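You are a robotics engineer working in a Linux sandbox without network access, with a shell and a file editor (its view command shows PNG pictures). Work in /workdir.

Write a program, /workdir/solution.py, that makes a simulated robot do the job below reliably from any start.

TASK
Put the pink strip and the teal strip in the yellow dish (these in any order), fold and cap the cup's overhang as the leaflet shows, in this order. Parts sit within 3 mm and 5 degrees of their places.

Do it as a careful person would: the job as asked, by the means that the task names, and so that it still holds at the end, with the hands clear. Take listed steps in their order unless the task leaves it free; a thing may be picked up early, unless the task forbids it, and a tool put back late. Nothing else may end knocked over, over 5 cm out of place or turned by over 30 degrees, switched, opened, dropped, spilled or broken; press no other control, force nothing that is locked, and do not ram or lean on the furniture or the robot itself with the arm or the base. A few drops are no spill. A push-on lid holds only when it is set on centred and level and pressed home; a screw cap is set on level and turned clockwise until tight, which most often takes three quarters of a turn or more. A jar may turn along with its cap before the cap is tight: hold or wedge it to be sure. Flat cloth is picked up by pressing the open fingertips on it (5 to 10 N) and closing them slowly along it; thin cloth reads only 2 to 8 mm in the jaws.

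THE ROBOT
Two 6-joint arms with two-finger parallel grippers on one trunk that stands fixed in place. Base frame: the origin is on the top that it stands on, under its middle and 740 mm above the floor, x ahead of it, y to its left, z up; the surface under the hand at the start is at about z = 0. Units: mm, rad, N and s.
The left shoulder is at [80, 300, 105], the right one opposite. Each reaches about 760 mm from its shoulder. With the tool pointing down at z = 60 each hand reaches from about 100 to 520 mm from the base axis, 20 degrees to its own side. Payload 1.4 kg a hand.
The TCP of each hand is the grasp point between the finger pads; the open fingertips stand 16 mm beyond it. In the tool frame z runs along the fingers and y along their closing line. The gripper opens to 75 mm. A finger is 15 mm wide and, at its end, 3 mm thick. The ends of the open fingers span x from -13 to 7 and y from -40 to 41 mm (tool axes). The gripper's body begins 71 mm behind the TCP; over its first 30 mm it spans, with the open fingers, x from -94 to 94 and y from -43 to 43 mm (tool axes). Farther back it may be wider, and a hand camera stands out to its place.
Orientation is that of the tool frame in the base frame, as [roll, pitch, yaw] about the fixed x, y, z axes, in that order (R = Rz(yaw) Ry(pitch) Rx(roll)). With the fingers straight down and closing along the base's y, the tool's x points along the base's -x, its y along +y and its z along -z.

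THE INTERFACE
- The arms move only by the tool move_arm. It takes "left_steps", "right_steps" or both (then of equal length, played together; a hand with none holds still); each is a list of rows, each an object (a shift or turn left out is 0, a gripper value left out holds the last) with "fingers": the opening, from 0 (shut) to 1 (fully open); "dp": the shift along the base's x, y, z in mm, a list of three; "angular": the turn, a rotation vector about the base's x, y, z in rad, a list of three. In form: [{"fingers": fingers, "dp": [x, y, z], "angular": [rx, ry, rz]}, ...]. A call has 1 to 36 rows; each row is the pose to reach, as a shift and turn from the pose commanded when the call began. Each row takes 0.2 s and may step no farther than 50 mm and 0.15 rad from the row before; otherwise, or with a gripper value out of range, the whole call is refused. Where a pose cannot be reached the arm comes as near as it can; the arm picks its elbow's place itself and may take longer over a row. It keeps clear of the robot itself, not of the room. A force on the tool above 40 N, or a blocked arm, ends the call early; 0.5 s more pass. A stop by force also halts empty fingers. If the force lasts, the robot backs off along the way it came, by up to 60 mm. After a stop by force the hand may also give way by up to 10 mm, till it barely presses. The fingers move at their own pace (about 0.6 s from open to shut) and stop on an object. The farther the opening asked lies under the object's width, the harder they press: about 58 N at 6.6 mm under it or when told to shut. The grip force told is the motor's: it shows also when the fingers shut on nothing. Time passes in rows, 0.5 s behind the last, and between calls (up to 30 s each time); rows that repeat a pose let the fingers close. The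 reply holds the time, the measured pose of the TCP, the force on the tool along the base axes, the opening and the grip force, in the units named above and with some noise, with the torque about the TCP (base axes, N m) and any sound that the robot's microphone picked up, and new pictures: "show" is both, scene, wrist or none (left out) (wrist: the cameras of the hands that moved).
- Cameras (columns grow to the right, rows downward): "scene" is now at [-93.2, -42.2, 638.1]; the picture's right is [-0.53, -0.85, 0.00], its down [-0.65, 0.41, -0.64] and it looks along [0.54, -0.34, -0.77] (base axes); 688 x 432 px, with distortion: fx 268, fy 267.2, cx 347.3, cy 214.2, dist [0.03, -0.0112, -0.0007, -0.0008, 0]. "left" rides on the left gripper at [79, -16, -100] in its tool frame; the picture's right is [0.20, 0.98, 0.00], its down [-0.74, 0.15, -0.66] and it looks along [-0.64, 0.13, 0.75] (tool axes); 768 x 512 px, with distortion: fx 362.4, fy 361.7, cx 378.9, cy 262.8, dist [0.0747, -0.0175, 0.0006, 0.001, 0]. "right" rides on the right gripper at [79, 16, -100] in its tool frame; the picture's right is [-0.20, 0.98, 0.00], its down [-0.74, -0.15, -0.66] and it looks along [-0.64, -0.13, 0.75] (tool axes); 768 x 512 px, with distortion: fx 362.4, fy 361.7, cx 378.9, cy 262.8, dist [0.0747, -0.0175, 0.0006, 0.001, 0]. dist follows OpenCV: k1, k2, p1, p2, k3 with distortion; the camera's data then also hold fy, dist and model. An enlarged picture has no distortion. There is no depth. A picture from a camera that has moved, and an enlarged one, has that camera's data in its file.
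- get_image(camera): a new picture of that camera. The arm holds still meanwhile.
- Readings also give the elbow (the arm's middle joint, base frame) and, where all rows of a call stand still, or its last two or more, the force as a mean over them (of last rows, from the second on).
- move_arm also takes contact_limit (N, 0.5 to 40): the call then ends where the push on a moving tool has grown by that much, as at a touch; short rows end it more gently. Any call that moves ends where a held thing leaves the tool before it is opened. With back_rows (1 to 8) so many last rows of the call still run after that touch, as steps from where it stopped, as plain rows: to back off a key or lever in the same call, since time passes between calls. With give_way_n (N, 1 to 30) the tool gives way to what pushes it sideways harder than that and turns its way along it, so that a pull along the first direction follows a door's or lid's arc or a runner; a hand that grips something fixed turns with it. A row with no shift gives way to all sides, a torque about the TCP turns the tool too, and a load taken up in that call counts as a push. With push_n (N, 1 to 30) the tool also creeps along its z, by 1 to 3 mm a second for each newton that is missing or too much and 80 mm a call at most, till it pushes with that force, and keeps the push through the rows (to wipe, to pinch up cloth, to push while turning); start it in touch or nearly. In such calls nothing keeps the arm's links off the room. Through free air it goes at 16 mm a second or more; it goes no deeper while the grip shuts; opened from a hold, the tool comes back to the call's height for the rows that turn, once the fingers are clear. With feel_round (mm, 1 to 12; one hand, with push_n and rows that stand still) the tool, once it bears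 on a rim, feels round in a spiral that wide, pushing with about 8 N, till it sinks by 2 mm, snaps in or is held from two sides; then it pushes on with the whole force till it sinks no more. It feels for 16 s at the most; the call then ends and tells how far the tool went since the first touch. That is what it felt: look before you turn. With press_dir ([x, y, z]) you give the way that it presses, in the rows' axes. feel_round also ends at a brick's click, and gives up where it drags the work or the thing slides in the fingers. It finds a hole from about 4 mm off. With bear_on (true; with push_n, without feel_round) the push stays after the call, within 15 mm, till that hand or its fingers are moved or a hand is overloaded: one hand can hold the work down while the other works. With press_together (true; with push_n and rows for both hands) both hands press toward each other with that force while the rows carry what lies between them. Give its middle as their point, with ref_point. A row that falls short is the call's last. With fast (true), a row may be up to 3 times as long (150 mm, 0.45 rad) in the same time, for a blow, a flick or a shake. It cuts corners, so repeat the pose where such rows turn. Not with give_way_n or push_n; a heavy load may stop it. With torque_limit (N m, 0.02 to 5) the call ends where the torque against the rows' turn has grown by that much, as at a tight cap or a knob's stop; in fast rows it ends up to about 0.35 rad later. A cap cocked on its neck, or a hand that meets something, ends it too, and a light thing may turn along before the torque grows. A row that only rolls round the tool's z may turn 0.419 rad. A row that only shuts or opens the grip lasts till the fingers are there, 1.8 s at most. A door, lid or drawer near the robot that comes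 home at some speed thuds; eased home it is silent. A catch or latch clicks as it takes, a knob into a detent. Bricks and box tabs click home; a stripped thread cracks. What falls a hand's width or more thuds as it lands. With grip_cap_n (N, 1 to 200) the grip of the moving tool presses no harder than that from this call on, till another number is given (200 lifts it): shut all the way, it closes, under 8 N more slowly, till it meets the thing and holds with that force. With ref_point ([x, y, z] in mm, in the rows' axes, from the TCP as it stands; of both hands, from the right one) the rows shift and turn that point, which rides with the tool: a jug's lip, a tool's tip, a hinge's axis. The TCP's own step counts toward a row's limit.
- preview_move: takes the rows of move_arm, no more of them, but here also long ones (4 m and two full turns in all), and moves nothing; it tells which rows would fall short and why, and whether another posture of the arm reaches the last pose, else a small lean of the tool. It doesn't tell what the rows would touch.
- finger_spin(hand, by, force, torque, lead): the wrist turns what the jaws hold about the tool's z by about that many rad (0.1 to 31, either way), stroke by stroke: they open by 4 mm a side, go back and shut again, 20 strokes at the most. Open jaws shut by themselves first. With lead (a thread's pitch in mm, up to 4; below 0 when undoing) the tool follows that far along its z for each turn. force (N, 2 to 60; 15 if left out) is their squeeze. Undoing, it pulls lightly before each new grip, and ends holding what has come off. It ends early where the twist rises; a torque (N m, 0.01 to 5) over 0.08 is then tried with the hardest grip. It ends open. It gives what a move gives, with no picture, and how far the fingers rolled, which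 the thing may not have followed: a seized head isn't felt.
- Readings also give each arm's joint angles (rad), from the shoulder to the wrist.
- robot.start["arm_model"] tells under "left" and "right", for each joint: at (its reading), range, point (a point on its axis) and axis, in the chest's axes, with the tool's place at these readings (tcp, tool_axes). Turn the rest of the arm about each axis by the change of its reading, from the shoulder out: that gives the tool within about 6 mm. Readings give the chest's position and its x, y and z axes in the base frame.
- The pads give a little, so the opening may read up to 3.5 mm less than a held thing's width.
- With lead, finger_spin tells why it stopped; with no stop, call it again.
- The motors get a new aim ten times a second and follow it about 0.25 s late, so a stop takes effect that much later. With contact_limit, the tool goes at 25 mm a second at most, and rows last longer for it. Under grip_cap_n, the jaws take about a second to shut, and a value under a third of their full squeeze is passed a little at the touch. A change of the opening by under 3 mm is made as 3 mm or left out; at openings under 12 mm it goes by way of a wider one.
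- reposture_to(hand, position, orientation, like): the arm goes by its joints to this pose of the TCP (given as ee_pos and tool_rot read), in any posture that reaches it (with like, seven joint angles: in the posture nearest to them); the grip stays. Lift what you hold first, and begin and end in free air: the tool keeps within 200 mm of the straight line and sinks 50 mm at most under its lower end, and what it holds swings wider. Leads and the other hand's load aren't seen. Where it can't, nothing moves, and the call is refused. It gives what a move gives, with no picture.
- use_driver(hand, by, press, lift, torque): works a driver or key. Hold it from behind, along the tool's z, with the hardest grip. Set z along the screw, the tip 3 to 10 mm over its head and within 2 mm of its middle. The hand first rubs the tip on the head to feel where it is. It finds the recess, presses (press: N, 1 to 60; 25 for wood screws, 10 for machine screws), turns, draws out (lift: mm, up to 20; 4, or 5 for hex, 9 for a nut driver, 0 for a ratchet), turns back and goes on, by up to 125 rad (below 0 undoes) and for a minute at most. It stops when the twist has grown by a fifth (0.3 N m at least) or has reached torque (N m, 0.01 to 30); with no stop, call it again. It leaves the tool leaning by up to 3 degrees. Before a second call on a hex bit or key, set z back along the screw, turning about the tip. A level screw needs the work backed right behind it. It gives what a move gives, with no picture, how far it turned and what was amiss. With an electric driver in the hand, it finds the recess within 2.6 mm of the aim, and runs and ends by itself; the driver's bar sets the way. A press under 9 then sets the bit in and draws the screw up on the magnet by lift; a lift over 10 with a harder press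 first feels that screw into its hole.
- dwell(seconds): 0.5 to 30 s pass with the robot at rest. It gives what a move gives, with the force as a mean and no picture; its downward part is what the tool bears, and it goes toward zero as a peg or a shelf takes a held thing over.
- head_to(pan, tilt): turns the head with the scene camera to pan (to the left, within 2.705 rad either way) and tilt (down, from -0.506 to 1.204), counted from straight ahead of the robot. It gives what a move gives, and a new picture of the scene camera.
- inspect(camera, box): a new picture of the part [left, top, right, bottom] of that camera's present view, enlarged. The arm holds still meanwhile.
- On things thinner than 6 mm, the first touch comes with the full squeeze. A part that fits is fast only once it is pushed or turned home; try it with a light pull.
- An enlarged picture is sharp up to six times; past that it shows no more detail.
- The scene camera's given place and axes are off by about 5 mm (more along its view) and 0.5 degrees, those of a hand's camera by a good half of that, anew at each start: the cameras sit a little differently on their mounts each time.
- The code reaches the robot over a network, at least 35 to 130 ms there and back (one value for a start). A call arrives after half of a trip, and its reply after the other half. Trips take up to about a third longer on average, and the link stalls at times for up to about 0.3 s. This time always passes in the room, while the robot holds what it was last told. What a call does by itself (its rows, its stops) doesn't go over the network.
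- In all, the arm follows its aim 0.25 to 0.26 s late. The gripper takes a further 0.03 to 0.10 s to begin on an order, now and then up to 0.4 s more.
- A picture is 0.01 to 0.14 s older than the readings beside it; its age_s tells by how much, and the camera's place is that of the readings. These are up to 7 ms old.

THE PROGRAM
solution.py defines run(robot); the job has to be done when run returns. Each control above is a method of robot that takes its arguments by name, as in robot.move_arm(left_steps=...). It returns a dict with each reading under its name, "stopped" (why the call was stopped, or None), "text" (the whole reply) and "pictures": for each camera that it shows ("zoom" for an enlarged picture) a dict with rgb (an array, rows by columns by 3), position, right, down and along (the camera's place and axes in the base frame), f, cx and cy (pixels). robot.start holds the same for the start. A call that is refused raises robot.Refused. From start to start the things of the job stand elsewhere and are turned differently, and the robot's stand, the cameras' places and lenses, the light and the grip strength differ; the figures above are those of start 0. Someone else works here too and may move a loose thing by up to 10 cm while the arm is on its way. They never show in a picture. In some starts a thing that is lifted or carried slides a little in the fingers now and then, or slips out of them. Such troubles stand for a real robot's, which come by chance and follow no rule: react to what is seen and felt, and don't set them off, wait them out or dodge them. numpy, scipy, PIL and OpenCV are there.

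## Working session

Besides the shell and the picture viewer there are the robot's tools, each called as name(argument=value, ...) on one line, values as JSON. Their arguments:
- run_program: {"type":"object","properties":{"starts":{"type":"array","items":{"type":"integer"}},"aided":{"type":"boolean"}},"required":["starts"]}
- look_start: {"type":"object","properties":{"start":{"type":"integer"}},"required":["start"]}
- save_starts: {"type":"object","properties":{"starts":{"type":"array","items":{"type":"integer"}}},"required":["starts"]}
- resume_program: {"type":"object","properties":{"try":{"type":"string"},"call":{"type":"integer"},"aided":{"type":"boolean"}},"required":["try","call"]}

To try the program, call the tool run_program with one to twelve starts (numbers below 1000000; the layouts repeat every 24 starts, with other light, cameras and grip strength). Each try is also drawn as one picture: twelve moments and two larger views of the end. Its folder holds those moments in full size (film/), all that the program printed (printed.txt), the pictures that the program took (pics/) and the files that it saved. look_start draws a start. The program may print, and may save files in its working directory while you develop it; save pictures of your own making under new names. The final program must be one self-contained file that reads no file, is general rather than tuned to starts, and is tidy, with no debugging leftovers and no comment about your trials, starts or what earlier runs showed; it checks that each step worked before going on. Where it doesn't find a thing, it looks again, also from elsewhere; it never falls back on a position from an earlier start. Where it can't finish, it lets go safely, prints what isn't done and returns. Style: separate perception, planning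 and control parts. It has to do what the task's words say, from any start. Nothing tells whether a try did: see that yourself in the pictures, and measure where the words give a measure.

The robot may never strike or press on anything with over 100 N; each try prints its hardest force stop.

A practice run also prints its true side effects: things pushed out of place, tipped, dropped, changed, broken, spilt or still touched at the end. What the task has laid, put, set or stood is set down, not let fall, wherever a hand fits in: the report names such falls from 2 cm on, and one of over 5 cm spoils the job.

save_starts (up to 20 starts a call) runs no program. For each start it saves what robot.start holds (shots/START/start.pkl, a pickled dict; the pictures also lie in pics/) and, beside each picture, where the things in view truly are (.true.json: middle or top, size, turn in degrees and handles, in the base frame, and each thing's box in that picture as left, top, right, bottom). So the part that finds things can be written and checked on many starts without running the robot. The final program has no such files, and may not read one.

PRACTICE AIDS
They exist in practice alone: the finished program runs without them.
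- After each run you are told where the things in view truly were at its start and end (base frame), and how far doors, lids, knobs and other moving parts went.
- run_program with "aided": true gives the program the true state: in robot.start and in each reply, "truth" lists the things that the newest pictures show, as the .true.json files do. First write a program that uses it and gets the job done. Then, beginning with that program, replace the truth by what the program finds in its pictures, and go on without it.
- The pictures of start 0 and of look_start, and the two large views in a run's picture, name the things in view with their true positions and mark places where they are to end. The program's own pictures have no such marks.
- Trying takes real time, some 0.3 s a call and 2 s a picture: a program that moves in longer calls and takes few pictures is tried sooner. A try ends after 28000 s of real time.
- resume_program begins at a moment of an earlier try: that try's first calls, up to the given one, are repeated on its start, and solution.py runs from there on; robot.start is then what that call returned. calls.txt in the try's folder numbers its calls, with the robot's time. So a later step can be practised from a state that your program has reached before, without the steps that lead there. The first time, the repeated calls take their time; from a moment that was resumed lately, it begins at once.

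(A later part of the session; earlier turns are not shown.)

```bash
cd /workdir && cat src/g_plan.py
```

```text
# ================================================================ planning: reach, clearance, routes

SIGHT = unit([-0.42, -0.07, 0.9])  # in the tool frame, from the camera to the free part of its picture
HEIGHTS = {"peg": 195.0, "rest": 105.0, "dish": 45.0}
FREE = 1000.0  # an allowance for what the fingers are meant to touch


def short_of(wanted, values, softness=0.7):
    """By how much values fall short of what is wanted, with a rounded onset."""
    return np.logaddexp(0, (wanted - values) / softness) * softness


def strains(q):
    """They grow from 0 to 1 as joints come near their stops, and as the elbow straightens."""
    return short_of(1, np.minimum(q - JOINT_LOW, JOINT_HIGH - q) / [0.2, 0.2, 0.4, 0.15, 0.2, 0.25], 0.1)


class Space:
    """Where the arm can go, for one belief about the world and one opening of the fingers."""

    def __init__(self, world, opening):
        self.world = world
        self.fingers = finger_spheres(opening)
        held, tool = world.riders("tool"), world.pose("tool").inv()
        for name in held:
            spheres = LOAD_SPHERES[name]
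            self.fingers = np.vstack([self.fingers, np.c_[(tool * world.pose(name))(spheres[:, :3]), spheres[:, 3]]])
        poses = {name: world.pose(name) for name in world.things() if name not in held}
        self.solids = [(name, solid) for name, pose in poses.items() for solid in solids_of(name, pose)]
        self.solids += [("table", Solid(Pose(), (-2000, -2000, -500), (2000, 2000, 0))),
                        ("trunk", cylinder(Pose(), 60, 0, 110)), ("mast", cylinder(Pose(), 40, 0, 800))]
        if "dish" in poses and "board" not in poses:
            self.solids.append(("board", cylinder(Pose(poses["dish"].p * [1, 1, 0]), 205, 0, BOARD_TOP)))
        # The arm keeps to its own side of the table, and above all that it has not found yet.
        left = max([pose.p[1] + 60 for pose in poses.values()] + [-10])
        self.solids.append(("left", Solid(Pose((0, left, 0), axis_turn(0, -0.3)), (-2000, 0, -500), (2000, 900, 2000))))
        unseen = max([height for name, height in HEIGHTS.items() if name not in poses] + [0])
        if unseen:
            self.solids.append(("unseen", Solid(Pose(), (140, -2000, 0), (2000, 2000, unseen))))

    def joints(self, tool):
        """The joint angles for this tool pose, or None where the motors cannot take them."""
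        q = joints_for(tool)
        if q is not None:
            motors = q - self.world.error(q)
            if np.all(motors >= JOINT_LOW) and np.all(motors <= JOINT_HIGH):
                return q
        return None

    def gaps(self, q, allow=()):
        """The gaps between the arm and each solid. For the fingers and their load, allow adds to the gaps to some things."""
        upper, fore, wrist, tool = link_frames(q)
        groups = ((fore, FOREARM_SPHERES), (wrist, WRIST_SPHERES), (tool, PALM_SPHERES), (tool, self.fingers))
        points = np.vstack([frame(spheres[:, :3]) for frame, spheres in groups])
        radii = np.concatenate([spheres[:, 3] for _, spheres in groups])
        hand, fingers = len(FOREARM_SPHERES) + len(WRIST_SPHERES), len(points) - len(self.fingers)
        own = (cylinder(Pose(ARM_BASE), 55, 0, 145), cylinder(upper, 42, 0, UPPER_ARM[2]))
        least = [(solid.distance(points[hand:]) - radii[hand:]).min() for solid in own]
        for name, solid in self.solids:
            gaps = solid.distance(points) - radii
            gaps[fingers:] += dict(allow).get(name, 0)
            least.append(gaps.min())
        return np.array(least)

    def clearance(self, q, allow=()):
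        return self.gaps(q, allow).min()

    def feasible(self, options, margin, allow=()):
        """Of options (cost, tool poses, anything else), those that are in reach and clear, the cheapest first."""
        reached = []
        for option in options:
            joints = list(itertools.takewhile(lambda q: q is not None, map(self.joints, option[1])))
            if len(joints) == len(option[1]):
                cost = option[0] + max((strains(q - self.world.error(q)) ** 2).sum() for q in joints)
                reached.append((cost + 0.05 * np.linalg.norm(joints[0] - self.world.joints()), joints, option))
        for _, joints, option in sorted(reached, key=lambda entry: entry[0]):
            if all(self.clearance(q, allow) > margin for q in joints):
                yield option

    def best(self, seeds, faults, margin, allow=()):
        """The clear tool pose with the least faults, searched from seeds of joint angles; None if none is clear."""
        def all_faults(q):
            return np.r_[faults(tool_at(q)), 4 * strains(q - error), 3 * short_of(margin, self.gaps(q, allow))]

        error = self.world.error(seeds[0])
        low, high = JOINT_LOW + error + 0.02, JOINT_HIGH + error - 0.02
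        fits = [least_squares(all_faults, np.clip(q, low, high), bounds=(low, high), diff_step=1e-4, ftol=1e-3, max_nfev=50) for q in seeds]
        clear = [fit for fit in fits if self.clearance(fit.x, allow) > margin - 1.5]
        return tool_at(min(clear, key=lambda fit: fit.cost).x) if clear else None

    def route(self, goal, margin=22.0):
        """Joint angles that lead from here to the goal with clearance; None if no way is found."""
        start = self.world.joints()
        ends = [(tool_at(q).p, self.gaps(q) - 1) for q in (start, goal)]

        def free(a, b):
            shift, turn = tool_at(a).gap(tool_at(b))
            count = 2 + int(shift / 15 + turn / 0.1)
            for t in (np.arange(1, count + 1) * 0.618) % 1:
                q = a + t * (b - a)
                needed = np.min([gaps + 0.25 * np.linalg.norm(tool_at(q).p - p) for p, gaps in ends], axis=0)
                if np.any(self.gaps(q) < np.minimum(needed, margin)):
                    return False
            return True

        if free(start, goal):
            return [start, goal]
        random, routes = np.random.default_rng(0), []
        for scale in np.linspace(0.1, 0.8, 1500):
            shares = np.sort(random.random(random.integers(1, 3)))
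            detour = scale * (random.normal(size=6) * [0.5, 0.5, 0.5, 0.8, 0.5, 0.5] + [0, -0.6, 0, 0, 0, 0])
            vias = [start + share * (goal - start) + detour for share in shares]
            if all(self.joints(tool_at(q)) is not None for q in vias):
                routes.append([start, *vias, goal])
        weights = np.array([2, 2, 1.5, 1, 1, 0.5])
        routes.sort(key=lambda route: np.linalg.norm(np.diff(route, axis=0) * weights, axis=1).sum())
        return next((route for route in routes if all(free(a, b) for a, b in zip(route, route[1:]))), None)

    def viewpoints(self, target, distance):
        """Tool poses from which the camera looks down on a point, the best first."""
        here, options = self.world.joints(), []
        for turn, lean, roll in itertools.product(degrees(-60, 60, 30), degrees(-15, 60, 15), degrees(-100, 100, 25)):
            axes = tool_axes(bearing(target) + turn, lean, roll)
            slant = np.arccos(-(axes @ SIGHT)[2])
            for share in (1, 0.8, 1.25) if slant < 65 * DEG else ():
                pose = placing(CAMERA_AT + share * distance * SIGHT, target, axes)
                options.append((slant + 2 * abs(share - 1) + 0.1 * abs(roll - here[5]), [pose]))
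        for _, (pose,) in self.feasible(options, 25):
            line = np.linspace(pose(CAMERA_AT), target, 24)[:-6]
            if all(solid.distance(line).min() > 20 for name, solid in self.solids if name in ("peg", "cup")):
                yield pose


# ================================================================ planning: grasps and placements

STRIP_OPENING, CAP_OPENING = 22.0, 72.0
CAP_FORCES = (17, 22, 28)
CAP_RANGE = 665  # so far from the arm's base the cap is in easy reach
RAKE_SPOT = np.array([85.0, -40.0, 0.0])  # the spot on the dish's underside that takes the cap along
CUP_WAY = np.linspace(PEG_TOP + CUP_HALF + 25, CUP_ON_PEG - 20, 9)  # heights on the way down
CAP_WAY = (FOOT_HEIGHT + 20, FOOT_HEIGHT - CAP_HEIGHT)


def backed(pose, distance):
    """A tool pose drawn back along its fingers."""
    return pose * Pose((0, 0, -distance))


def raised(pose, height):
    """A tool pose lifted from the shoulder alone, which takes no more reach."""
    return tool_at(joints_for(pose) - [0, height / np.linalg.norm(pose.p - ARM_BASE), 0, 0, 0, 0])


def strip_in_dish(world, name, tool):
    """For the points of a held strip, with the tool at this pose: their gaps to the dish's walls and to its floor."""
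    points = (world.pose("dish").inv() * tool * world.frames[name][1])(STRIP_SHAPES[name].spine)
    return (DISH_HALF - np.abs(points[:, :2])).ravel(), points[:, 2] - DISH_FLOOR - STRIP_WIDTH / 2


def strip_place(space, name, near=None):
    """The tool's pose that has a held strip low and well inside the dish; None if there is none."""
    def faults(tool):
        walls, floor = strip_in_dish(space.world, name, tool)
        return np.r_[0.4 * floor[2:].mean(), 4 * short_of(1, floor), 0.2 * short_of(30, walls), 2 * short_of(14, walls)]

    swing = bearing(space.world.pose("dish").p)
    seeds = [joints_for(near)] if near else corners([swing], [0.9], [0.9], (0.4, 0.9), (1.0, 1.6, 2.2), (-1.1, 0, 1.1))
    tool = space.best(seeds, faults, 4, {"board": 4})
    walls, floor = strip_in_dish(space.world, name, tool or Pose())
    return tool if walls.min() > 9 and floor.mean() < 40 else None


def strip_holds(space, name):
    """Grasps of a strip's tail, in the strip's frame, that lie square on its faces."""
    strip, options = space.world.pose(name), []
    for flip, swing, tip in itertools.product((0, np.pi), degrees(-70, 70, 5), degrees(-4, 4, 4)):
        grasp = placing(np.array([-1.0, 0, 9]), (0, 0, 11.5), axis_turn(0, tip) @ axis_turn(1, np.pi + swing) @ axis_turn(2, flip))
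        tool = strip * grasp
        options.append((0.5 * swing ** 2 + 8 * abs(tip), [backed(tool, 35), tool, tool.shifted(30 * UP)], grasp))
    return (grasp for _, _, grasp in space.feasible(options, 8, {name: FREE, "cup": 6}))


def over_peg(world, hold, turn, height):
    """The tool's pose when a thing, held at the pose hold, stands upright in line with the peg at this height."""
    peg = world.pose("peg").p
    facing = hold.R.T @ UP
    spin = bearing(peg) + turn - np.arctan2(facing[1], facing[0])
    return Pose(peg + height * UP, axis_turn(2, spin)) * hold.inv()


def turn_at_peg(space, hold, heights):
    """The direction from which a thing, held at the pose hold, can be brought over the peg at all these heights."""
    options = [(abs(turn), [over_peg(space.world, hold, turn, height) for height in heights], turn) for turn in degrees(-40, 40, 10)]
    return next((turn for _, _, turn in space.feasible(options, 8, {**dict.fromkeys(("peg", "cup", "cap"), FREE), "table": 40, "board": 40})), None)


def peg_views(space, turn):
    """Poses near the peg with the held cup rolled aside, so that the camera sees past it."""
    q = joints_for(over_peg(space.world, space.world.frames["cup"][1], turn, PEG_TOP + 55))
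    options = []
    for roll, dip, back in itertools.product(degrees(-75, 75, 150), degrees(0, 20, 10), (20, 45, 70)):
        tool = tool_at(q + [0, 0, 0, 0, 0, roll])
        tool = Pose(tool.p - back * heading(q[0]), rot(dip * heading(q[0] + np.pi / 2)) @ tool.R)
        options.append((back / 100 - dip, [tool]))
    return (pose for _, (pose,) in space.feasible(options, 20))


def cup_holds(space):
    """Grasps round the cup, in its frame, with which it can also be set on the peg."""
    cup, options = space.world.pose("cup"), []
    top = cup.R.T @ UP
    for lean, round_, z in itertools.product(degrees(0, 25, 5), degrees(-20, 20, 5), (22, 28, 16)):
        axes = axis_turn(2, np.arctan2(top[1], top[0]) + round_) @ axis_turn(1, -np.pi / 2 - lean) @ axis_turn(2, np.pi)
        grasp = Pose((0, 0, z), axes)
        tool = cup * grasp
        options.append((abs(lean - 15 * DEG) + 2 * abs(round_) + abs(z - 22) / 50, [backed(tool, 55), tool, tool.shifted(30 * UP)], grasp))
    for _, _, grasp in space.feasible(options, 8, {"cup": FREE, "rest": 5}):
        if turn_at_peg(space, grasp.inv(), CUP_WAY) is not None:
            yield grasp


# The fingertip's way over a tab: distance from the cup's axis, and height over its foot.
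TAB_STROKE = ((38, 22), (38, 9), (26, 9), (19, 7), (17, 3), (17, -4), (17, -4), (17, -4), (17, 22))


def tab_stroke(cup, angle, axes, deeper=0.0):
    """Tool poses that push one tab over and press it flat with the closed fingertips."""
    return [placing(FINGERTIP, cup(r * heading(angle) + (CUP_HALF + h - deeper * (h < 5)) * UP), axes) for r, h in TAB_STROKE]


def folding_axes(space):
    """The most upright tool axes with which all tabs are in reach."""
    cup, options = space.world.pose("cup"), []
    for lean in degrees(30, 60, 2.5):
        axes = tool_axes(bearing(cup.p), lean)
        options.append((lean, [tab_stroke(cup, angle, axes)[0].shifted(10 * UP) for angle in TAB_ANGLES], axes))
    return next((axes for _, _, axes in space.feasible(options, 3)), None)


def cap_seated(world):
    """Whether the cap lies over the cup's foot, centred and level."""
    cap = world.pose("cup").inv() * world.pose("cap")
    return np.linalg.norm(cap.p[:2]) < 5 and abs(cap.p[2] - CUP_HALF + CAP_SKIRT) < 4.5 and cap.R[2, 2] > np.cos(7 * DEG)


def cap_press(space):
    """The most upright tool pose with the closed fingertips on the middle of the cap, from which it can press hard."""
    top, options = space.world.pose("cap")(CAP_HEIGHT * UP), []
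    for lean in degrees(25, 60, 2.5):
        tool = placing(FINGERTIP, top, tool_axes(bearing(top), lean))
        q = joints_for(tool)
        if q is not None and space.joints(tool_at(bearing_down(q, max(CAP_FORCES)))) is not None:
            options.append((lean, [tool.shifted(25 * UP), tool]))
    return next((tool for _, (_, tool) in space.feasible(options, 3, {"cap": FREE, "cup": FREE})), None)


def cap_holds(space):
    """Grasps across the cap, in its frame, with which it can also be set on the cup."""
    cap, options = space.world.pose("cap"), []
    level = Pose(cap.p, turn_onto(UP, cap.R[:, 2]))
    for turn, lean in itertools.product(degrees(-50, 50, 10), degrees(20, 60, 2)):
        tool = level * placing(FINGERTIP, (0, 0, 1.5), tool_axes(bearing(cap.p) + turn, lean))
        if joints_for(tool) is not None:
            options.append((abs(turn) / 2 + abs(lean - 44 * DEG), [raised(tool, 30), tool], cap.inv() * tool))
    for _, _, grasp in space.feasible(options, 2, {"cap": FREE, "board": 9, "table": 2}):
        if turn_at_peg(space, grasp.inv(), (CAP_WAY[0] + 20, CAP_WAY[1])) is not None:
            yield grasp


def rake_way(space, grasp):
    """Tool poses that lay the tilted dish's underside on the cap's far rim and draw the cap into reach; None if there are none."""
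    cap, options = space.world.pose("cap"), []
    distance = np.clip(np.linalg.norm(cap.p - ARM_BASE) - CAP_RANGE, 25, 100)
    along = space.world.pose("dish").R[:, 0]
    for turn, tilt in itertools.product(degrees(-20, 20, 10), degrees(6, 16, 2)):
        ahead = np.arctan2(along[1], along[0]) + turn
        rim = cap.p + CAP_RADIUS * heading(ahead) + CAP_HEIGHT * UP
        tool = placing(RAKE_SPOT, rim, axis_turn(2, ahead) @ axis_turn(1, tilt)) * grasp
        steps = (15 * UP, -8 * UP, -8 * UP - distance * along, 25 * UP - distance * along)
        options.append((abs(turn) - 4 * tilt, [tool.shifted(step) for step in steps]))
    return next((way for _, way in space.feasible(options, 8, dict.fromkeys(("cap", "dish", "board", "table"), FREE))), None)


def dish_holds(space):
    """Grasps of the dish's right wall, in its frame, with which it can be used as a rake."""
    dish, options = space.world.pose("dish"), []
    for x, lean in itertools.product((-76, -70, -64), degrees(40, 60, 2)):
        grasp = placing(FINGERTIP, (x, 1.2 - DISH_HALF[1], 14), tool_axes(0, lean))
        options.append((x / 60 - 3 * lean, [backed(dish * grasp, 45), dish * grasp, (dish * grasp).shifted(30 * UP)], grasp))
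    return (grasp for _, _, grasp in space.feasible(options, 3, {"dish": FREE}) if rake_way(space, grasp))
```

```bash
cd /workdir && cat src/h_control.py
```

```text
# ================================================================ control

LEAST_WIDTH = {"pink": 0.2, "teal": 0.2, "dish": 0.8, "cup": 45, "cap": 45}  # what the jaws read while they hold a thing
GRASP_SPREAD = {"cup": spread(1.5, 1.5), "dish": spread(1.5, 2), "cap": spread((0.5, 0.5, 1), (1.5, 1.5, 0)), **dict.fromkeys(STRIPS, spread((1.5, 0.5, 1.5), (3, 5, 3)))}


class GiveUp(Exception):
    """The job cannot go on."""


class Dropped(Exception):
    """The thing in hand is gone."""


def reading_of(reply):
    return Pose(reply["right_ee_pos"], Rotation.from_euler("xyz", reply["right_tool_rot"]).as_matrix())


class Arm:
    """The right arm and its camera. Poses given to it are true poses, as far as the world is known."""

    def __init__(self, robot):
        self.robot = robot
        shot = robot.start["pictures"]["right"]
        self.aim = reading_of(robot.start)  # the pose last commanded
        self.lead = Pose()  # from the reading to the command, in free air
        axes = Rotation.from_matrix(np.array([shot["right"], shot["down"], shot["along"]]).T).as_matrix()
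        self.world = World(self.aim.inv() * Pose(shot["position"], axes))
        self.sounds = []
        self.load = None  # the thing in hand
        self.take(robot.start)

    def take(self, reply):
        self.reply = reply
        self.sounds += re.findall("click|snap", reply["text"])
        motors = np.array(reply["right_joint angles"])[[0, 1, 3, 4, 5, 6]]
        self.world.follow(motors, reading_of(reply), reply["right_gripper_width"])

    @property
    def tool(self):
        return self.world.pose("tool")

    def command_for(self, q):
        pose = tool_at(q - self.world.error(q))
        return Pose(pose.p + self.lead.p, self.lead.R @ pose.R)

    def play(self, commands, opening=None, step=30.0, **options):
        """Run through commanded poses. False if the arm was stopped on the way."""
        poses = [self.aim]
        for command in commands:
            begin = poses[-1]
            shift, turn = begin.gap(command)
            ends = [joints_for(pose) for pose in (begin, command)]
            swing = 0 if any(q is None for q in ends) else np.abs(ends[1] - ends[0]).max()
            count = 1 + int(max(shift / step, turn / 0.12, swing / 0.13))
            poses += [begin.towards(command, (k + 1) / count) for k in range(count)]
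        for first in range(1, len(poses), 36):
            part = poses[first:first + 36]
            rows = [{"dp": (pose.p - self.aim.p).tolist(), "angular": rotvec(pose.R @ self.aim.R.T).tolist()} for pose in part]
            if opening is not None:
                rows[0]["fingers"] = opening / FULL_OPENING
            self.take(self.robot.move_arm(right_steps=rows, **options))
            if self.reply["stopped"] or "out of reach" in self.reply["text"]:
                self.aim, self.lead = self.world.reading, Pose()
                self.check_load()
                return False
            self.aim = part[-1]
            self.check_load()
        return True

    def check_load(self):
        if self.load and self.world.opening < LEAST_WIDTH[self.load]:
            raise Dropped

    def note_lead(self):
        """Learn how far from their command the soft joints come to rest. Small changes are mostly chance."""
        reading = self.world.reading
        lead = Pose(self.aim.p - reading.p, self.aim.R @ reading.R.T)
        change = self.lead.gap(lead)[0]
        self.lead = self.lead.towards(lead, change ** 2 / (change ** 2 + 2.5 ** 2))

    def slide(self, poses, opening=None, step=12.0, **options):
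        """Go straight from pose to pose."""
        joints = [joints_for(pose) for pose in poses]
        return all(q is not None for q in joints) and self.play([self.command_for(q) for q in joints + joints[-1:]], opening, step, **options)

    def settle(self, pose, within=2.0, **options):
        """Go straight to a pose in free air, and make up for it where the arm comes to rest beside it."""
        lead = self.lead
        for _ in range(4):
            if not self.slide([pose], **options):
                return False
            self.note_lead()
            if self.lead.gap(lead)[0] > 7:  # something is in the way
                self.lead = lead
                return False
            if self.tool.gap(pose)[0] < within:
                return True
        return self.tool.gap(pose)[0] < within + 3

    def travel(self, pose, space, opening=None):
        """Go to a pose on a clear route."""
        goal = space.joints(pose)
        route = None if goal is None else space.route(goal)
        if route is None:
            return False
        commands = []
        for a, b in zip(route, route[1:]):
            shift, turn = tool_at(a).gap(tool_at(b))
            count = 1 + int(max(shift / 22, turn / 0.09, np.abs(b - a).max() / 0.08))
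            shares = np.arange(1, count + 3) / (count + 2)
            eased = (shares + np.sin(shares * np.pi / 2) ** 2) / 2
            commands += [self.command_for(a + t * (b - a)) for t in eased]
        arrived = self.play(commands + commands[-1:], opening, step=45)
        if arrived:
            self.note_lead()
        return arrived

    def grip(self, opening, **options):
        """Set the fingers and tell the gap that they come to."""
        self.play([self.aim] * 4, opening, **options)
        return self.world.opening

    def press(self, pose, force):
        """Press straight down with the fingertips at this pose, and ease off again."""
        q = joints_for(pose)
        self.play([self.command_for(bearing_down(q, share * force)) for share in (0, 0.5, 1, 1, 1, 1, 0.5, 0)], step=5)

    def seize(self, name, point, squeeze):
        """Shut the fingers on a thing, which brings a point of it between them. False if they do not meet it."""
        self.grip(0, grip_cap_n=squeeze)
        if self.world.opening >= LEAST_WIDTH[name]:
            self.load = name
            hold = self.tool.inv() * self.world.pose(name)
            self.world.place(name, "tool", hold.shifted(-hold(point) * [0, 1, 0]), GRASP_SPREAD[name])
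        return self.load is not None

    def release(self, opening):
        self.load = None
        self.grip(opening)

    def shoot(self):
        return self.robot.get_image(camera="right")["pictures"]["right"]
```

```bash
cd /workdir && cat src/a_geom.py src/b_kin.py src/c_shapes.py; cat exp/c3.py; cat exp/all.py
```

```text
"""Lay two strips in the dish, set the cup on its peg, fold its tabs and press its cap on.

The right arm does the job, guided by its hand camera. Units: mm, rad, N.
Parts: geometry, models, perception, planning, control, the job.
"""
import itertools
import re

import cv2
import numpy as np
from scipy.ndimage import map_coordinates
from scipy.optimize import least_squares
from scipy.spatial.transform import Rotation

# ================================================================ geometry

UP = np.array([0.0, 0.0, 1.0])
DEG = np.pi / 180


def unit(v):
    v = np.asarray(v, float)
    return v / np.linalg.norm(v, axis=-1, keepdims=True)


def rot(vector):
    return Rotation.from_rotvec(vector).as_matrix()


def rotvec(matrix):
    return Rotation.from_matrix(matrix).as_rotvec()


def axis_turn(axis, angle):
    c, s = np.cos(angle), np.sin(angle)
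    i, j = (axis + 1) % 3, (axis + 2) % 3
    matrix = np.eye(3)
    matrix[i, i], matrix[i, j], matrix[j, i], matrix[j, j] = c, -s, s, c
    return matrix


def turn_onto(a, b):
    """The least turn that takes direction a to direction b."""
    axis = np.cross(unit(a), unit(b))
    size = np.linalg.norm(axis)
    return rot(axis / max(size, 1e-9) * np.arctan2(size, unit(a) @ unit(b)))


def heading(angle):
    return np.array([np.cos(angle), np.sin(angle), 0.0])


def degrees(first, last, step):
    return np.arange(first, last + step / 2, step) * DEG


class Pose:
    """A rigid frame: origin p and axes in the columns of R."""

    def __init__(self, p=(0, 0, 0), R=None):
        self.p = np.array(p, float)
        self.R = np.eye(3) if R is None else np.array(R, float)

    def __mul__(self, other):
        return Pose(self.p + self.R @ other.p, self.R @ other.R)

    def __call__(self, points):
        return np.asarray(points, float) @ self.R.T + self.p

    def inv(self):
        return Pose(-self.R.T @ self.p, self.R.T)

    def shifted(self, dp):
        return Pose(self.p + dp, self.R)

    def nudged(self, twist):
        """Shifted by twist[:3] and turned by twist[3:], both along its own axes."""
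        return self * Pose(twist[:3], rot(twist[3:]))

    def towards(self, other, t):
        return Pose(self.p + t * (other.p - self.p), rot(t * rotvec(other.R @ self.R.T)) @ self.R)

    def gap(self, other):
        return np.linalg.norm(other.p - self.p), np.linalg.norm(rotvec(other.R @ self.R.T))


def placing(local, point, R):
    """The pose with axes R that has its point local at the given point."""
    return Pose(np.asarray(point, float) - R @ local, R)


def tool_axes(azimuth, lean, roll=0.0):
    """Tool pointing down, leaned forward by lean towards azimuth, then rolled about its own z."""
    return axis_turn(2, azimuth) @ axis_turn(1, np.pi - lean) @ axis_turn(2, roll)


def ring(radius, z, count=36):
    angles = np.arange(count) * 2 * np.pi / count
    return np.c_[radius * np.cos(angles), radius * np.sin(angles), np.full(count, z)]


def corners(*spans):
    return np.array(list(itertools.product(*spans)), float)


class Solid:
    """A box, or a cylinder about z, between the corners low and high of a frame."""

    def __init__(self, pose, low, high, rounded=False):
        self.inverse = (pose * Pose(np.add(low, high) / 2)).inv()
        self.half = np.subtract(high, low) / 2
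        self.rounded = rounded

    def distance(self, points):
        local = np.abs(self.inverse(points))
        over = local - self.half
        if self.rounded:
            over = np.c_[np.hypot(local[:, 0], local[:, 1]) - self.half[0], over[:, 2]]
        return np.linalg.norm(np.maximum(over, 0), axis=1) + np.minimum(over.max(axis=1), 0)


def cylinder(pose, radius, bottom, top):
    return Solid(pose, (-radius, -radius, bottom), (radius, radius, top), rounded=True)


# ================================================================ models: the right arm

ARM_BASE = np.array([60.0, -300.0, 0.0])
SHOULDER = np.array([20.0, 0.0, 105.0])
UPPER_ARM = np.array([0.0, 0.0, 264.0])
FOREARM = np.array([-60.0, 0.0, 245.3])
WRIST = np.array([0.0, 0.0, 73.9])
HAND = np.array([44.0, 0.0, 166.4])
JOINT_LOW = np.array([-2.5, -1.5, 0.30, -1.50, 0.12, -2.02])
JOINT_HIGH = np.array([2.5, 2.0, 2.95, 1.52, 3.02, 2.02])
STIFFNESS = np.array([370, 370, 190, 10, 10, 10]) * 1000.0  # N mm a rad
FULL_OPENING = 75.0
FINGERTIP = np.array([6.0, 0.0, 17.0])  # the corner that is lowest when the tool leans forward
# Sections of a finger from its tip back: z, least x, thickness.
FINGER_SECTIONS = np.array([[17.9, -6, 2.8], [-9, -29, 7.6], [-52, -74, 26], [-71, -94, 26]])
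CAMERA_AT = np.array([78.2, 16.5, -100.0])


def link_frames(q):
    """Frames of upper arm, forearm, wrist and tool at the joint angles q."""
    swing = axis_turn(2, q[0])
    upper = Pose(ARM_BASE + swing @ SHOULDER, swing @ axis_turn(1, q[1]))
    fore = Pose(upper(UPPER_ARM), swing @ axis_turn(1, q[1] + q[2]))
    wrist = Pose(fore(FOREARM), swing @ axis_turn(1, q[1] + q[2] + q[3]))
    axes = wrist.R @ axis_turn(0, q[4] - np.pi / 2) @ axis_turn(2, q[5])
    return upper, fore, wrist, Pose(wrist(WRIST) + axes @ HAND, axes)


def tool_at(q):
    return link_frames(q)[3]


def joint_axes(q):
    """A point on each joint's axis, and that axis."""
    upper, fore, wrist, tool = link_frames(q)
    centre = wrist(WRIST)
    return (np.array([ARM_BASE, upper.p, fore.p, wrist.p, centre, centre]),
            np.array([UP, upper.R[:, 1], fore.R[:, 1], wrist.R[:, 1], wrist.R[:, 0], tool.R[:, 2]]))


def bearing_down(q, force):
    """The joint angles to aim at, so that the fingertips at q press straight down with this force."""
    points, axes = joint_axes(q)
    return q + (axes * np.cross(tool_at(q)(FINGERTIP) - points, -force * UP)).sum(axis=1) / STIFFNESS


def joints_for(tool):
    """Joint angles (elbow up, limits aside) that give this tool pose; None if it is too far."""
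    centre = tool.p - tool.R @ HAND - ARM_BASE
    q0 = np.arctan2(centre[1], centre[0])
    swing = axis_turn(2, q0)
    axes = swing.T @ tool.R
    pitch = np.arctan2(axes[0, 2], axes[2, 2]) % (2 * np.pi)
    q4 = np.pi / 2 - np.arcsin(np.clip(axes[1, 2], -1, 1))
    rest = (axis_turn(1, pitch) @ axis_turn(0, q4 - np.pi / 2)).T @ axes
    span = swing.T @ centre - SHOULDER - axis_turn(1, pitch) @ WRIST
    a, b = UPPER_ARM[2], np.linalg.norm(FOREARM)
    cosine = (span @ span - a * a - b * b) / (2 * a * b)
    if abs(cosine) > 1:
        return None
    bend = np.arccos(cosine)
    q1 = np.arctan2(span[0], span[2]) - np.arctan2(b * np.sin(bend), a + b * cosine)
    q2 = bend - np.arctan2(FOREARM[0], FOREARM[2])
    return np.array([q0, q1, q2, pitch - q1 - q2, q4, np.arctan2(rest[1, 0], rest[0, 0])])


def bearing(point):
    """The azimuth of a point as seen from the arm's base."""
    return np.arctan2(point[1] - ARM_BASE[1], point[0] - ARM_BASE[0])


def hand_pieces(opening):
    """Convex pieces of the fingers and of the gripper's body, in the tool frame."""
    pieces = [corners((-94, 8), (-46, 46), (-101, -62))]
    for side in (-1, 1):
        sections = [np.array([[5.4, 0, z], [5.4, thick, z], [x, 0, z], [x, 2.8, z], [max(x, -44), thick, z]])
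                    for z, x, thick in FINGER_SECTIONS]
        pieces += [(np.vstack(pair) + [0, 0.51 * opening, 0]) * [1, side, 1] for pair in zip(sections, sections[1:])]
    return pieces


def beads(start, end, radius, count):
    """Spheres (x, y, z, radius) along a line."""
    return np.c_[np.linspace(start, end, count), np.full(count, radius)]


def finger_spheres(opening):
    spheres = []
    for z in (16, 9, 1, -9, -22, -37, -52, -64):
        x, thick = (np.interp(-z, -FINGER_SECTIONS[:, 0], FINGER_SECTIONS[:, k]) for k in (1, 2))
        for y in (-opening / 2, opening / 2):
            outer = y + np.copysign(thick - 1, y)
            spheres += [beads((5.5, y, z), (x + 1, y, z), 1, 2 + int(-x / 18)),
                        beads((5.5, outer, z), (max(x + 1, -44), outer, z), 1, 2 + int(-x / 30))]
    return np.vstack(spheres)


PALM_SPHERES = np.vstack([
    np.c_[corners((-86, -58, -30, -2), (-35, -12, 12, 35), (-72, -90)), np.full(32, 9)],
    beads((-44, 0, -120), (-44, 0, -166), 35, 3),
    beads((5, 3, -118), (60, 13, -104), 7, 4),
    beads(CAMERA_AT, CAMERA_AT, 16, 1)])
WRIST_SPHERES = np.vstack([beads((0, -10, 0), (0, 10, 0), 38, 2), beads((0, 0, 74), (-60, 0, 74), 36, 3)])
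FOREARM_SPHERES = np.vstack([beads((0, -10, 0), (0, 10, 0), 45, 2), beads((-55, 0, 50), (-60, 0, 215), 32, 6)])


# ================================================================ models: the things

CUP_RADIUS, CUP_HALF = 27.0, 82.5  # the cup's z runs from its mouth to its foot
TAB_RADIUS, TAB_LENGTH = 25.0, 10.0
TAB_ANGLES = (22.5 + 45 * np.arange(8)) * DEG
PEG_TOP, FOOT_HEIGHT = 181.0, 195.5  # the cup's foot stands this high once it is on the peg
CUP_ON_PEG = FOOT_HEIGHT - CUP_HALF
CAP_RADIUS, CAP_HEIGHT, CAP_SKIRT = 30.0, 12.0, 5.5  # laid on the foot, its skirt hangs so far over it
DISH_HALF, DISH_FLOOR, DISH_RIM = np.array([100.0, 70.0]), 4.0, 30.0
BOARD_HALF, BOARD_TOP = np.array([105.0, 120.0]), 8.0
CUP_ON_REST = Pose((-5, 0, 50), [[0, 0, 1], [0, -1, 0], [1, 0, 0]])
STRIPS = ("pink", "teal")
STRIP_WIDTH, TAIL_LENGTH = 5.9, 17.0
# Where a strip's helix begins (at its tail) and ends on the cup: z and angle.
STRIP_RUNS = {"pink": ((-53.0, 0.15), (65.3, 0.723)), "teal": ((65.0, -0.729), (-58.5, -0.139))}


class Strip:
    """A strip's shape. Its frame stands where the tail's straight part begins: z along the tail, y through its face."""

    def __init__(self, begin, end):
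        z, angle = np.linspace(begin, end, 7).T
        outward = np.c_[np.cos(angle), np.sin(angle), 0 * z]
        spine = outward * (CUP_RADIUS + 0.4) + np.outer(z, UP)
        across = unit(np.cross(np.gradient(spine, axis=0, edge_order=2), outward))
        inward = UP * np.sign(z[-1] - z[0])
        tail, edge = unit(outward[0] - 0.27 * inward), np.cross(inward, outward[0])
        bend = spine[0] + 3.7 * outward[0] - 3.0 * inward
        self.on_cup = Pose(bend, np.array([edge, np.cross(tail, edge), tail]).T)
        spine = np.vstack([bend + tail * TAIL_LENGTH, bend, spine])
        across = np.vstack([edge, edge, across]) * STRIP_WIDTH / 2
        own = self.on_cup.inv()
        self.spine = own(spine)
        edges = np.stack([own(spine - across), own(spine + across)], axis=1)
        self.pieces = [np.vstack(pair) for pair in zip(edges, edges[1:])]


def rounded_rectangle(half, radius, z):
    arc = ring(radius, z, 24)[:7]
    quarter = arc + [half[0] - radius, half[1] - radius, 0]
    return np.vstack([quarter * [a, b, 1] for a in (1, -1) for b in (1, -1)])


def vee_half(x, side):
    return np.vstack([corners((x - 6, x + 6), (0, 30 * side), (8, 12)), corners((x - 6, x + 6), (21 * side, 30 * side), (33,))])


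STRIP_SHAPES = {name: Strip(*run) for name, run in STRIP_RUNS.items()}
# Convex pieces whose joint outline is each thing's outline in a picture.
PIECES = {
    "rest": [corners((-109.8, 109.8), (-49.9, 49.9), (0, 7.9)), corners((-97, -87), (-22, 22), (8, 45))]
            + [vee_half(x, side) for x in (-50, 50) for side in (-1, 1)],
    "board": [corners(*np.outer(BOARD_HALF, (-1, 1)), (0, BOARD_TOP))],
    "cup": [np.vstack([ring(CUP_RADIUS, -CUP_HALF, 48), ring(CUP_RADIUS, CUP_HALF, 48)])],
    "peg": [np.vstack([ring(18, 54.2), ring(22.1, 59.3), ring(22.1, 172.4), ring(16.2, PEG_TOP)])],
    "dish": [np.vstack([rounded_rectangle(DISH_HALF - inset, 13, z) for inset, z in ((2.5, 4.5), (0.2, 9.5), (0, 29.2))])],
    "cap": [np.vstack([ring(29.85, 0, 48), ring(29.85, 10.5, 48), ring(28.4, CAP_HEIGHT, 48)])],
    **{name: shape.pieces for name, shape in STRIP_SHAPES.items()}}
# Spheres that cover a thing while it is carried.
LOAD_SPHERES = {
    "cup": beads((0, 0, -68), (0, 0, 76), 30, 7),
    "cap": np.c_[ring(25, 6, 12), np.full(12, 7)],
    "dish": np.c_[corners((-85, -40, 0, 40, 85), (-55, 0, 55), (15,)), np.full(15, 17)],
    **{name: np.c_[shape.spine, np.full(len(shape.spine), 3)] for name, shape in STRIP_SHAPES.items()}}


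def solids_of(name, pose):
    """What the arm has to keep clear of, for a thing at this pose."""
    if name == "rest":
        return [Solid(pose, (-110, -50, 0), (110, 50, 8)), Solid(pose, (-97, -22, 0), (-87, 22, 45)),
                Solid(pose, (-56, -30, 0), (-44, 30, 33)), Solid(pose, (44, -30, 0), (56, 30, 33))]
    if name == "cup":
        return [cylinder(pose, CUP_RADIUS, -CUP_HALF, CUP_HALF + TAB_LENGTH)]
    if name == "peg":
        return [cylinder(pose, 82, 0, 18), cylinder(pose, 22, 0, PEG_TOP)]
    if name == "dish":
        x, y = DISH_HALF
        return [Solid(pose, low + (0,), high + (DISH_RIM,)) for low, high in (
            ((-x, -y), (8 - x, y)), ((x - 8, -y), (x, y)), ((-x, -y), (x, 8 - y)), ((-x, y - 8), (x, y)))]
    if name == "board":
        return [Solid(pose, (*-BOARD_HALF, 0), (*BOARD_HALF, BOARD_TOP))]
    if name == "cap":
        return [cylinder(pose, CAP_RADIUS, 0, CAP_HEIGHT)]
    spine = STRIP_SHAPES[name].spine
    return [Solid(pose, (-3, -1, 0), (3, 1, TAIL_LENGTH)),
            cylinder(pose * Pose(spine[2], turn_onto(UP, spine[-1] - spine[2])), 3, 0, 122)]
@guarded
def run(robot):
    job = begin(robot, STATE)
    job.examine('cap', 240); job.rake_cap(); job.examine('cap', 240); job.examine('dish', 330)
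@guarded
def run(robot):
    job = begin(robot, STATE); first = globals().get('FIRST', 0)
    steps = [job.survey, *[lambda n=n: job.move(n, job.pick_strip, job.put_strip) for n in STRIPS], lambda: job.move("cup", job.pick_cup, job.put_cup), job.fold_tabs, lambda: job.move("cap", job.pick_cap, job.put_cap)]
    for s in steps[first:]: s()
    say('DONE'); print('done')
```

```bash
cd /workdir && cat exp/t_rake2.py; cat dev/layouts.py; cat dev/st.py; cat src/e_belief.py
```

```text
from st import *
for run in ('035_start8','035_start20'):
    S=load(run); n0=min(int(f.split('_')[-1][:-4]) for f in glob.glob('/workdir/runs/%s/state_pick_cap*'%run))
    k=[k for k in range(len(S)) if S[k]['n']>n0 and 'after' in S[k]][0]; w,_=get(S,k)
    sp=Space(w,22); dish=w.pose('dish'); cap=w.pose('cap'); print(run,I(dish.p),I(cap.p))
    for lean in (44,48,52,56,60):
        grasp = placing(FINGERTIP, (-66, 1.2 - DISH_HALF[1], 14), tool_axes(0, lean*DEG)); q=sp.joints(dish*grasp)
        res=[]
        for tilt in (8,12,16,20):
            ahead=rotvec(dish.R)[2]; rim = cap.p + CAP_RADIUS * heading(ahead) + CAP_HEIGHT * UP
            tool = placing(RAKE_SPOT, rim, axis_turn(2, ahead) @ axis_turn(1, tilt*DEG)) * grasp
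            res.append([next(b for b in range(0,150,2) if sp.joints(tool.shifted(h*UP-b*heading(ahead))) is not None) for h in (25,0)])
        print(lean,q is not None and why(sp,q,{'dish':FREE},3),'lacks',res)
import sys; sys.path.insert(0,'/workdir/dev')
from pe import *
import json,time
def truth_of(s):
    T = {}
    for f in glob.glob(f'/workdir/shots/{s}/pics/*.true.json'):
        t = json.load(open(f)); t = t if isinstance(t, list) else t.get('things', t)
        T.update({k['name']: k for k in t})
    if s==7: T['yellow dish']=dict(centre=[730,-130,23],yaw=-10)
    if s==12: T['yellow dish']=dict(centre=[680,-125,23],yaw=-5)
    return T
def layout(n):
    T=truth_of(n); st=pickle.load(open(f'/workdir/shots/{n}/start.pkl','rb')); w=world0(dict(shot=st['pictures']['right'],reply=st))
    flat=lambda n,z: Pose([*T[NAMES[n]]['centre'][:2],z],axis_turn(2,T[NAMES[n]]['yaw']*DEG)); t=np.zeros(6)
    w.place('rest',None,flat('rest',0),t); w.place('cup','rest',CUP_ON_REST,t)
    for s in STRIPS: w.place(s,'cup',STRIP_SHAPES[s].on_cup,t)
    w.place('peg',None,flat('peg',0),t); w.place('dish',None,flat('dish',8),t); w.place('cap',None,flat('cap',8),t)
    return w
def put(w,pose):
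    q=joints_for(pose); m=q-w.error(q); w.motors=m; w.reading=tool_at(m)
def I(v): return np.round(v).astype(int)
import sys; sys.path.insert(0,'/workdir/dev')
from show import *
def state(pattern):
    f=sorted(glob.glob('/workdir/runs/'+pattern))[-1]; return unplain(pickle.load(open(f,'rb'))['world'])
def I(v): return np.round(v).astype(int)
def why(sp,q,allow,m):
    keep=sp.solids; bad=[]
    for nm in sorted(set(n for n,_ in keep)):
        sp.solids=[x for x in keep if x[0]==nm]
        if sp.clearance(q,allow)<m: bad.append('%s %.0f'%(nm,sp.clearance(q,allow)))
    sp.solids=keep; return bad


# ================================================================ perception: what is where

# A joint lies off its motor's reading by a fixed offset, by its sag, and by a play that changes as it moves.
OFFSET_SPREAD = np.array([0, 1.3, 1.2, 1.5, 1.3, 2.5]) * DEG
SAG = np.array([0, 0.55, 0.3, 0.9, 0, 0]) * DEG
PLAY_SPREAD = np.array([0.37, 0.22, 0.45, 0.35, 0.5, 0.4]) * DEG
MOUNT_SPREAD = np.r_[2.2, 2.2, 3.8, np.full(3, 0.35 * DEG)]


def spread(shift, turn):
    """Standard deviations along and about a frame's axes, from mm and degrees."""
    return np.r_[np.broadcast_to(shift, 3), np.broadcast_to(turn, 3) * DEG]


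def levers(q):
    """How much of the arm's weight hangs on each joint, roughly from 0 to 1."""
    upper, fore, wrist, tool = link_frames(q)
    out = [(point - upper.p) @ heading(q[0]) for point in (fore.p, wrist.p, tool((-44, 0, -110)))]
    return np.array([0, (out[1] + out[2]) / 1000, (out[1] + out[2] - 2 * out[0]) / 600, (out[2] - out[1]) / 130, 0, 0])


class World:
    """A Kalman filter over the arm's joint errors and the poses of its camera and of the things.

    Each frame hangs on a parent (None for the table, or "tool"); its error is a twist along its own axes.
    """

    SLOTS = ("offsets", "play", "camera", "rest", "cup", "pink", "teal", "peg", "dish", "cap", "board")

    def __init__(self, mount):
        self.offsets, self.play = np.zeros(6), np.zeros(6)
        self.frames = {}
        self.cup_print = None
        self.cov = np.diag(np.r_[OFFSET_SPREAD, PLAY_SPREAD, np.zeros(6 * len(self.SLOTS) - 12)] ** 2)
        self.motors, self.reading, self.opening = None, None, FULL_OPENING
        self.place("camera", "tool", mount, MOUNT_SPREAD)

    def copy(self):
        other = object.__new__(World)
        other.__dict__.update(self.__dict__, frames=dict(self.frames), cov=self.cov.copy())
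        return other

    def slot(self, name):
        first = 6 * self.SLOTS.index(name)
        return slice(first, first + 6)

    def things(self):
        return [name for name in self.frames if name != "camera"]

    def chain(self, name):
        """A frame and all that it hangs on."""
        return [] if name is None else ["tool"] if name == "tool" else [name] + self.chain(self.frames[name][0])

    def riders(self, name):
        """The things that hang on a frame."""
        return [other for other in self.things() if name in self.chain(other)[1:]]

    def place(self, name, parent, pose, deviations):
        self.frames[name] = parent, pose
        self.cov[self.slot(name)] = self.cov[:, self.slot(name)] = 0
        self.loosen(name, deviations)

    def rehang(self, name, parent, deviations):
        self.place(name, parent, self.pose(parent).inv() * self.pose(name), deviations)

    def loosen(self, name, deviations):
        self.cov[self.slot(name), self.slot(name)] += np.diag(np.square(deviations))

    def forget(self, name):
        for other in self.riders(name) + [name]:
            self.frames.pop(other, None)

    def follow(self, motors, reading, opening):
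        """Take in new readings. The farther the joints moved, the less is known of their play."""
        if self.motors is not None:
            kept, play = np.exp(-np.sqrt(np.linalg.norm(motors - self.motors) / 0.8)), self.slot("play")
            self.play = self.play * kept
            self.cov[play] *= kept
            self.cov[:, play] *= kept
            self.loosen("play", PLAY_SPREAD * np.sqrt(1 - kept ** 2))
        self.motors, self.reading, self.opening = motors, reading, opening

    def error(self, q):
        return self.offsets + self.play + SAG * levers(q)

    def joints(self):
        return self.motors + self.error(self.motors)

    def pose(self, name):
        if name is None:
            return Pose()
        if name == "tool":
            return tool_at(self.joints()) * tool_at(self.motors).inv() * self.reading
        parent, pose = self.frames[name]
        return self.pose(parent) * pose

    def view_of(self, name):
        return self.pose("camera").inv() * self.pose(name)

    def seen_from_camera(self, name):
        """The pieces of a thing, or of the hand, in the camera's frame. Those of a strip behind the cup are left out."""
        view = self.view_of(name)
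        pieces = [view(piece) for piece in (hand_pieces(self.opening) if name == "tool" else PIECES[name])]
        if name in STRIPS and self.frames[name][0] == "cup":
            cup = self.view_of("cup").inv()
            middles = cup([piece.mean(axis=0) for piece in pieces])
            facing = (unit(middles * [1, 1, 0]) * unit(cup.p - middles)).sum(axis=1)
            return [piece for k, piece in enumerate(pieces) if k == 0 or facing[k] > 0.2]
        return pieces

    def corrected(self, change):
        other = self.copy()
        other.change = change
        other.offsets, other.play = self.offsets + change[:6], self.play + change[6:12]
        other.frames = {name: (parent, pose.nudged(change[self.slot(name)])) for name, (parent, pose) in self.frames.items()}
        return other

    def slopes(self, name, points, directions):
        """How far points of a thing move along directions, as the camera sees it, with each error."""
        slopes = np.zeros((len(points), len(self.cov)))
        for sign, frames in ((1, self.chain(name)), (-1, self.chain("camera"))):
            for frame in frames:
                if frame == "tool":
                    moves = np.array([(directions * np.cross(axis, points - point)).sum(axis=1)
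                                      for point, axis in zip(*joint_axes(self.joints()))]).T
                    slopes[:, :12] += sign * np.c_[moves, moves]
                else:
                    pose = self.pose(frame)
                    slopes[:, self.slot(frame)] += sign * np.c_[directions @ pose.R, np.cross(points - pose.p, directions) @ pose.R]
        return slopes

    def pixel_slopes(self, picture, name, points, across):
        """How far points of a thing (in the camera's frame) move along directions in the picture with each error."""
        depth = np.maximum(points[:, 2:], 10)
        sideways = across * picture.K[[0, 1], [0, 1]] / depth
        directions = np.c_[sideways, -(sideways * points[:, :2] / depth).sum(axis=1)]
        camera = self.pose("camera")
        return self.slopes(name, camera(points), directions @ camera.R.T)

    def outline_misfit(self, picture, name, pixels):
        """How far pixels lie outside a thing's outline, and how each error changes that."""
        distance, normal, source = nearest_on_outline(picture, self.seen_from_camera(name), pixels)
        return distance, -self.pixel_slopes(picture, name, source, normal)

    def mark_misfit(self, picture, name, marks, pixels):
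        """How far marks on a thing show from the given pixels, and how each error changes that."""
        points = self.view_of(name)(marks)
        across = np.tile(np.eye(2), (len(points), 1))
        return (picture.pixels(points) - pixels).ravel(), self.pixel_slopes(picture, name, points.repeat(2, axis=0), across)

    def doubt(self, slopes):
        """The standard deviation of quantities with these slopes."""
        return np.sqrt(np.maximum(((slopes @ self.cov) * slopes).sum(axis=1), 0))

    def surprise(self, other, name):
        """By how many standard deviations another belief has a thing elsewhere, as seen from the camera."""
        place = self.pose(name).p
        shift = self.pose("camera")(other.view_of(name).p) - place
        slopes = self.slopes(name, np.tile(place, (3, 1)), np.eye(3))
        return np.sqrt(shift @ np.linalg.solve(slopes @ self.cov @ slopes.T + np.eye(3), shift))

    def fitted(self, misfit, widest, noise, count, start=None):
        """The belief that makes misfit(belief) small, stray measurements aside, beginning at the belief start.

        As neighbouring measurements err alike, all of them together weigh no more than count do.
        """
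        size = len(self.cov)
        world, change = (self, np.zeros(size)) if start in (None, self) else (start, start.change)
        first_gate = np.clip(2.5 * self.doubt(misfit(world)[1]) + 3, 4, widest)
        for progress in (0, 0, 0.2, 0.4, 0.6, 0.8, 1, 1):
            distance, slopes = misfit(world)
            gate = first_gate ** (1 - progress) * (3.3 * noise) ** progress
            weight = np.maximum(1 - (distance / gate) ** 2, 0) ** 2
            weight *= min(1, count / max(weight.sum(), 1)) / (0.8 * noise + 0.06 * gate) ** 2
            cov = np.linalg.solve(np.eye(size) + self.cov @ (slopes.T * weight) @ slopes, self.cov)
            change = cov @ (slopes.T * weight) @ (slopes @ change - distance)
            world = self.corrected(change)
        world.cov = (cov + cov.T) / 2
        return world
```

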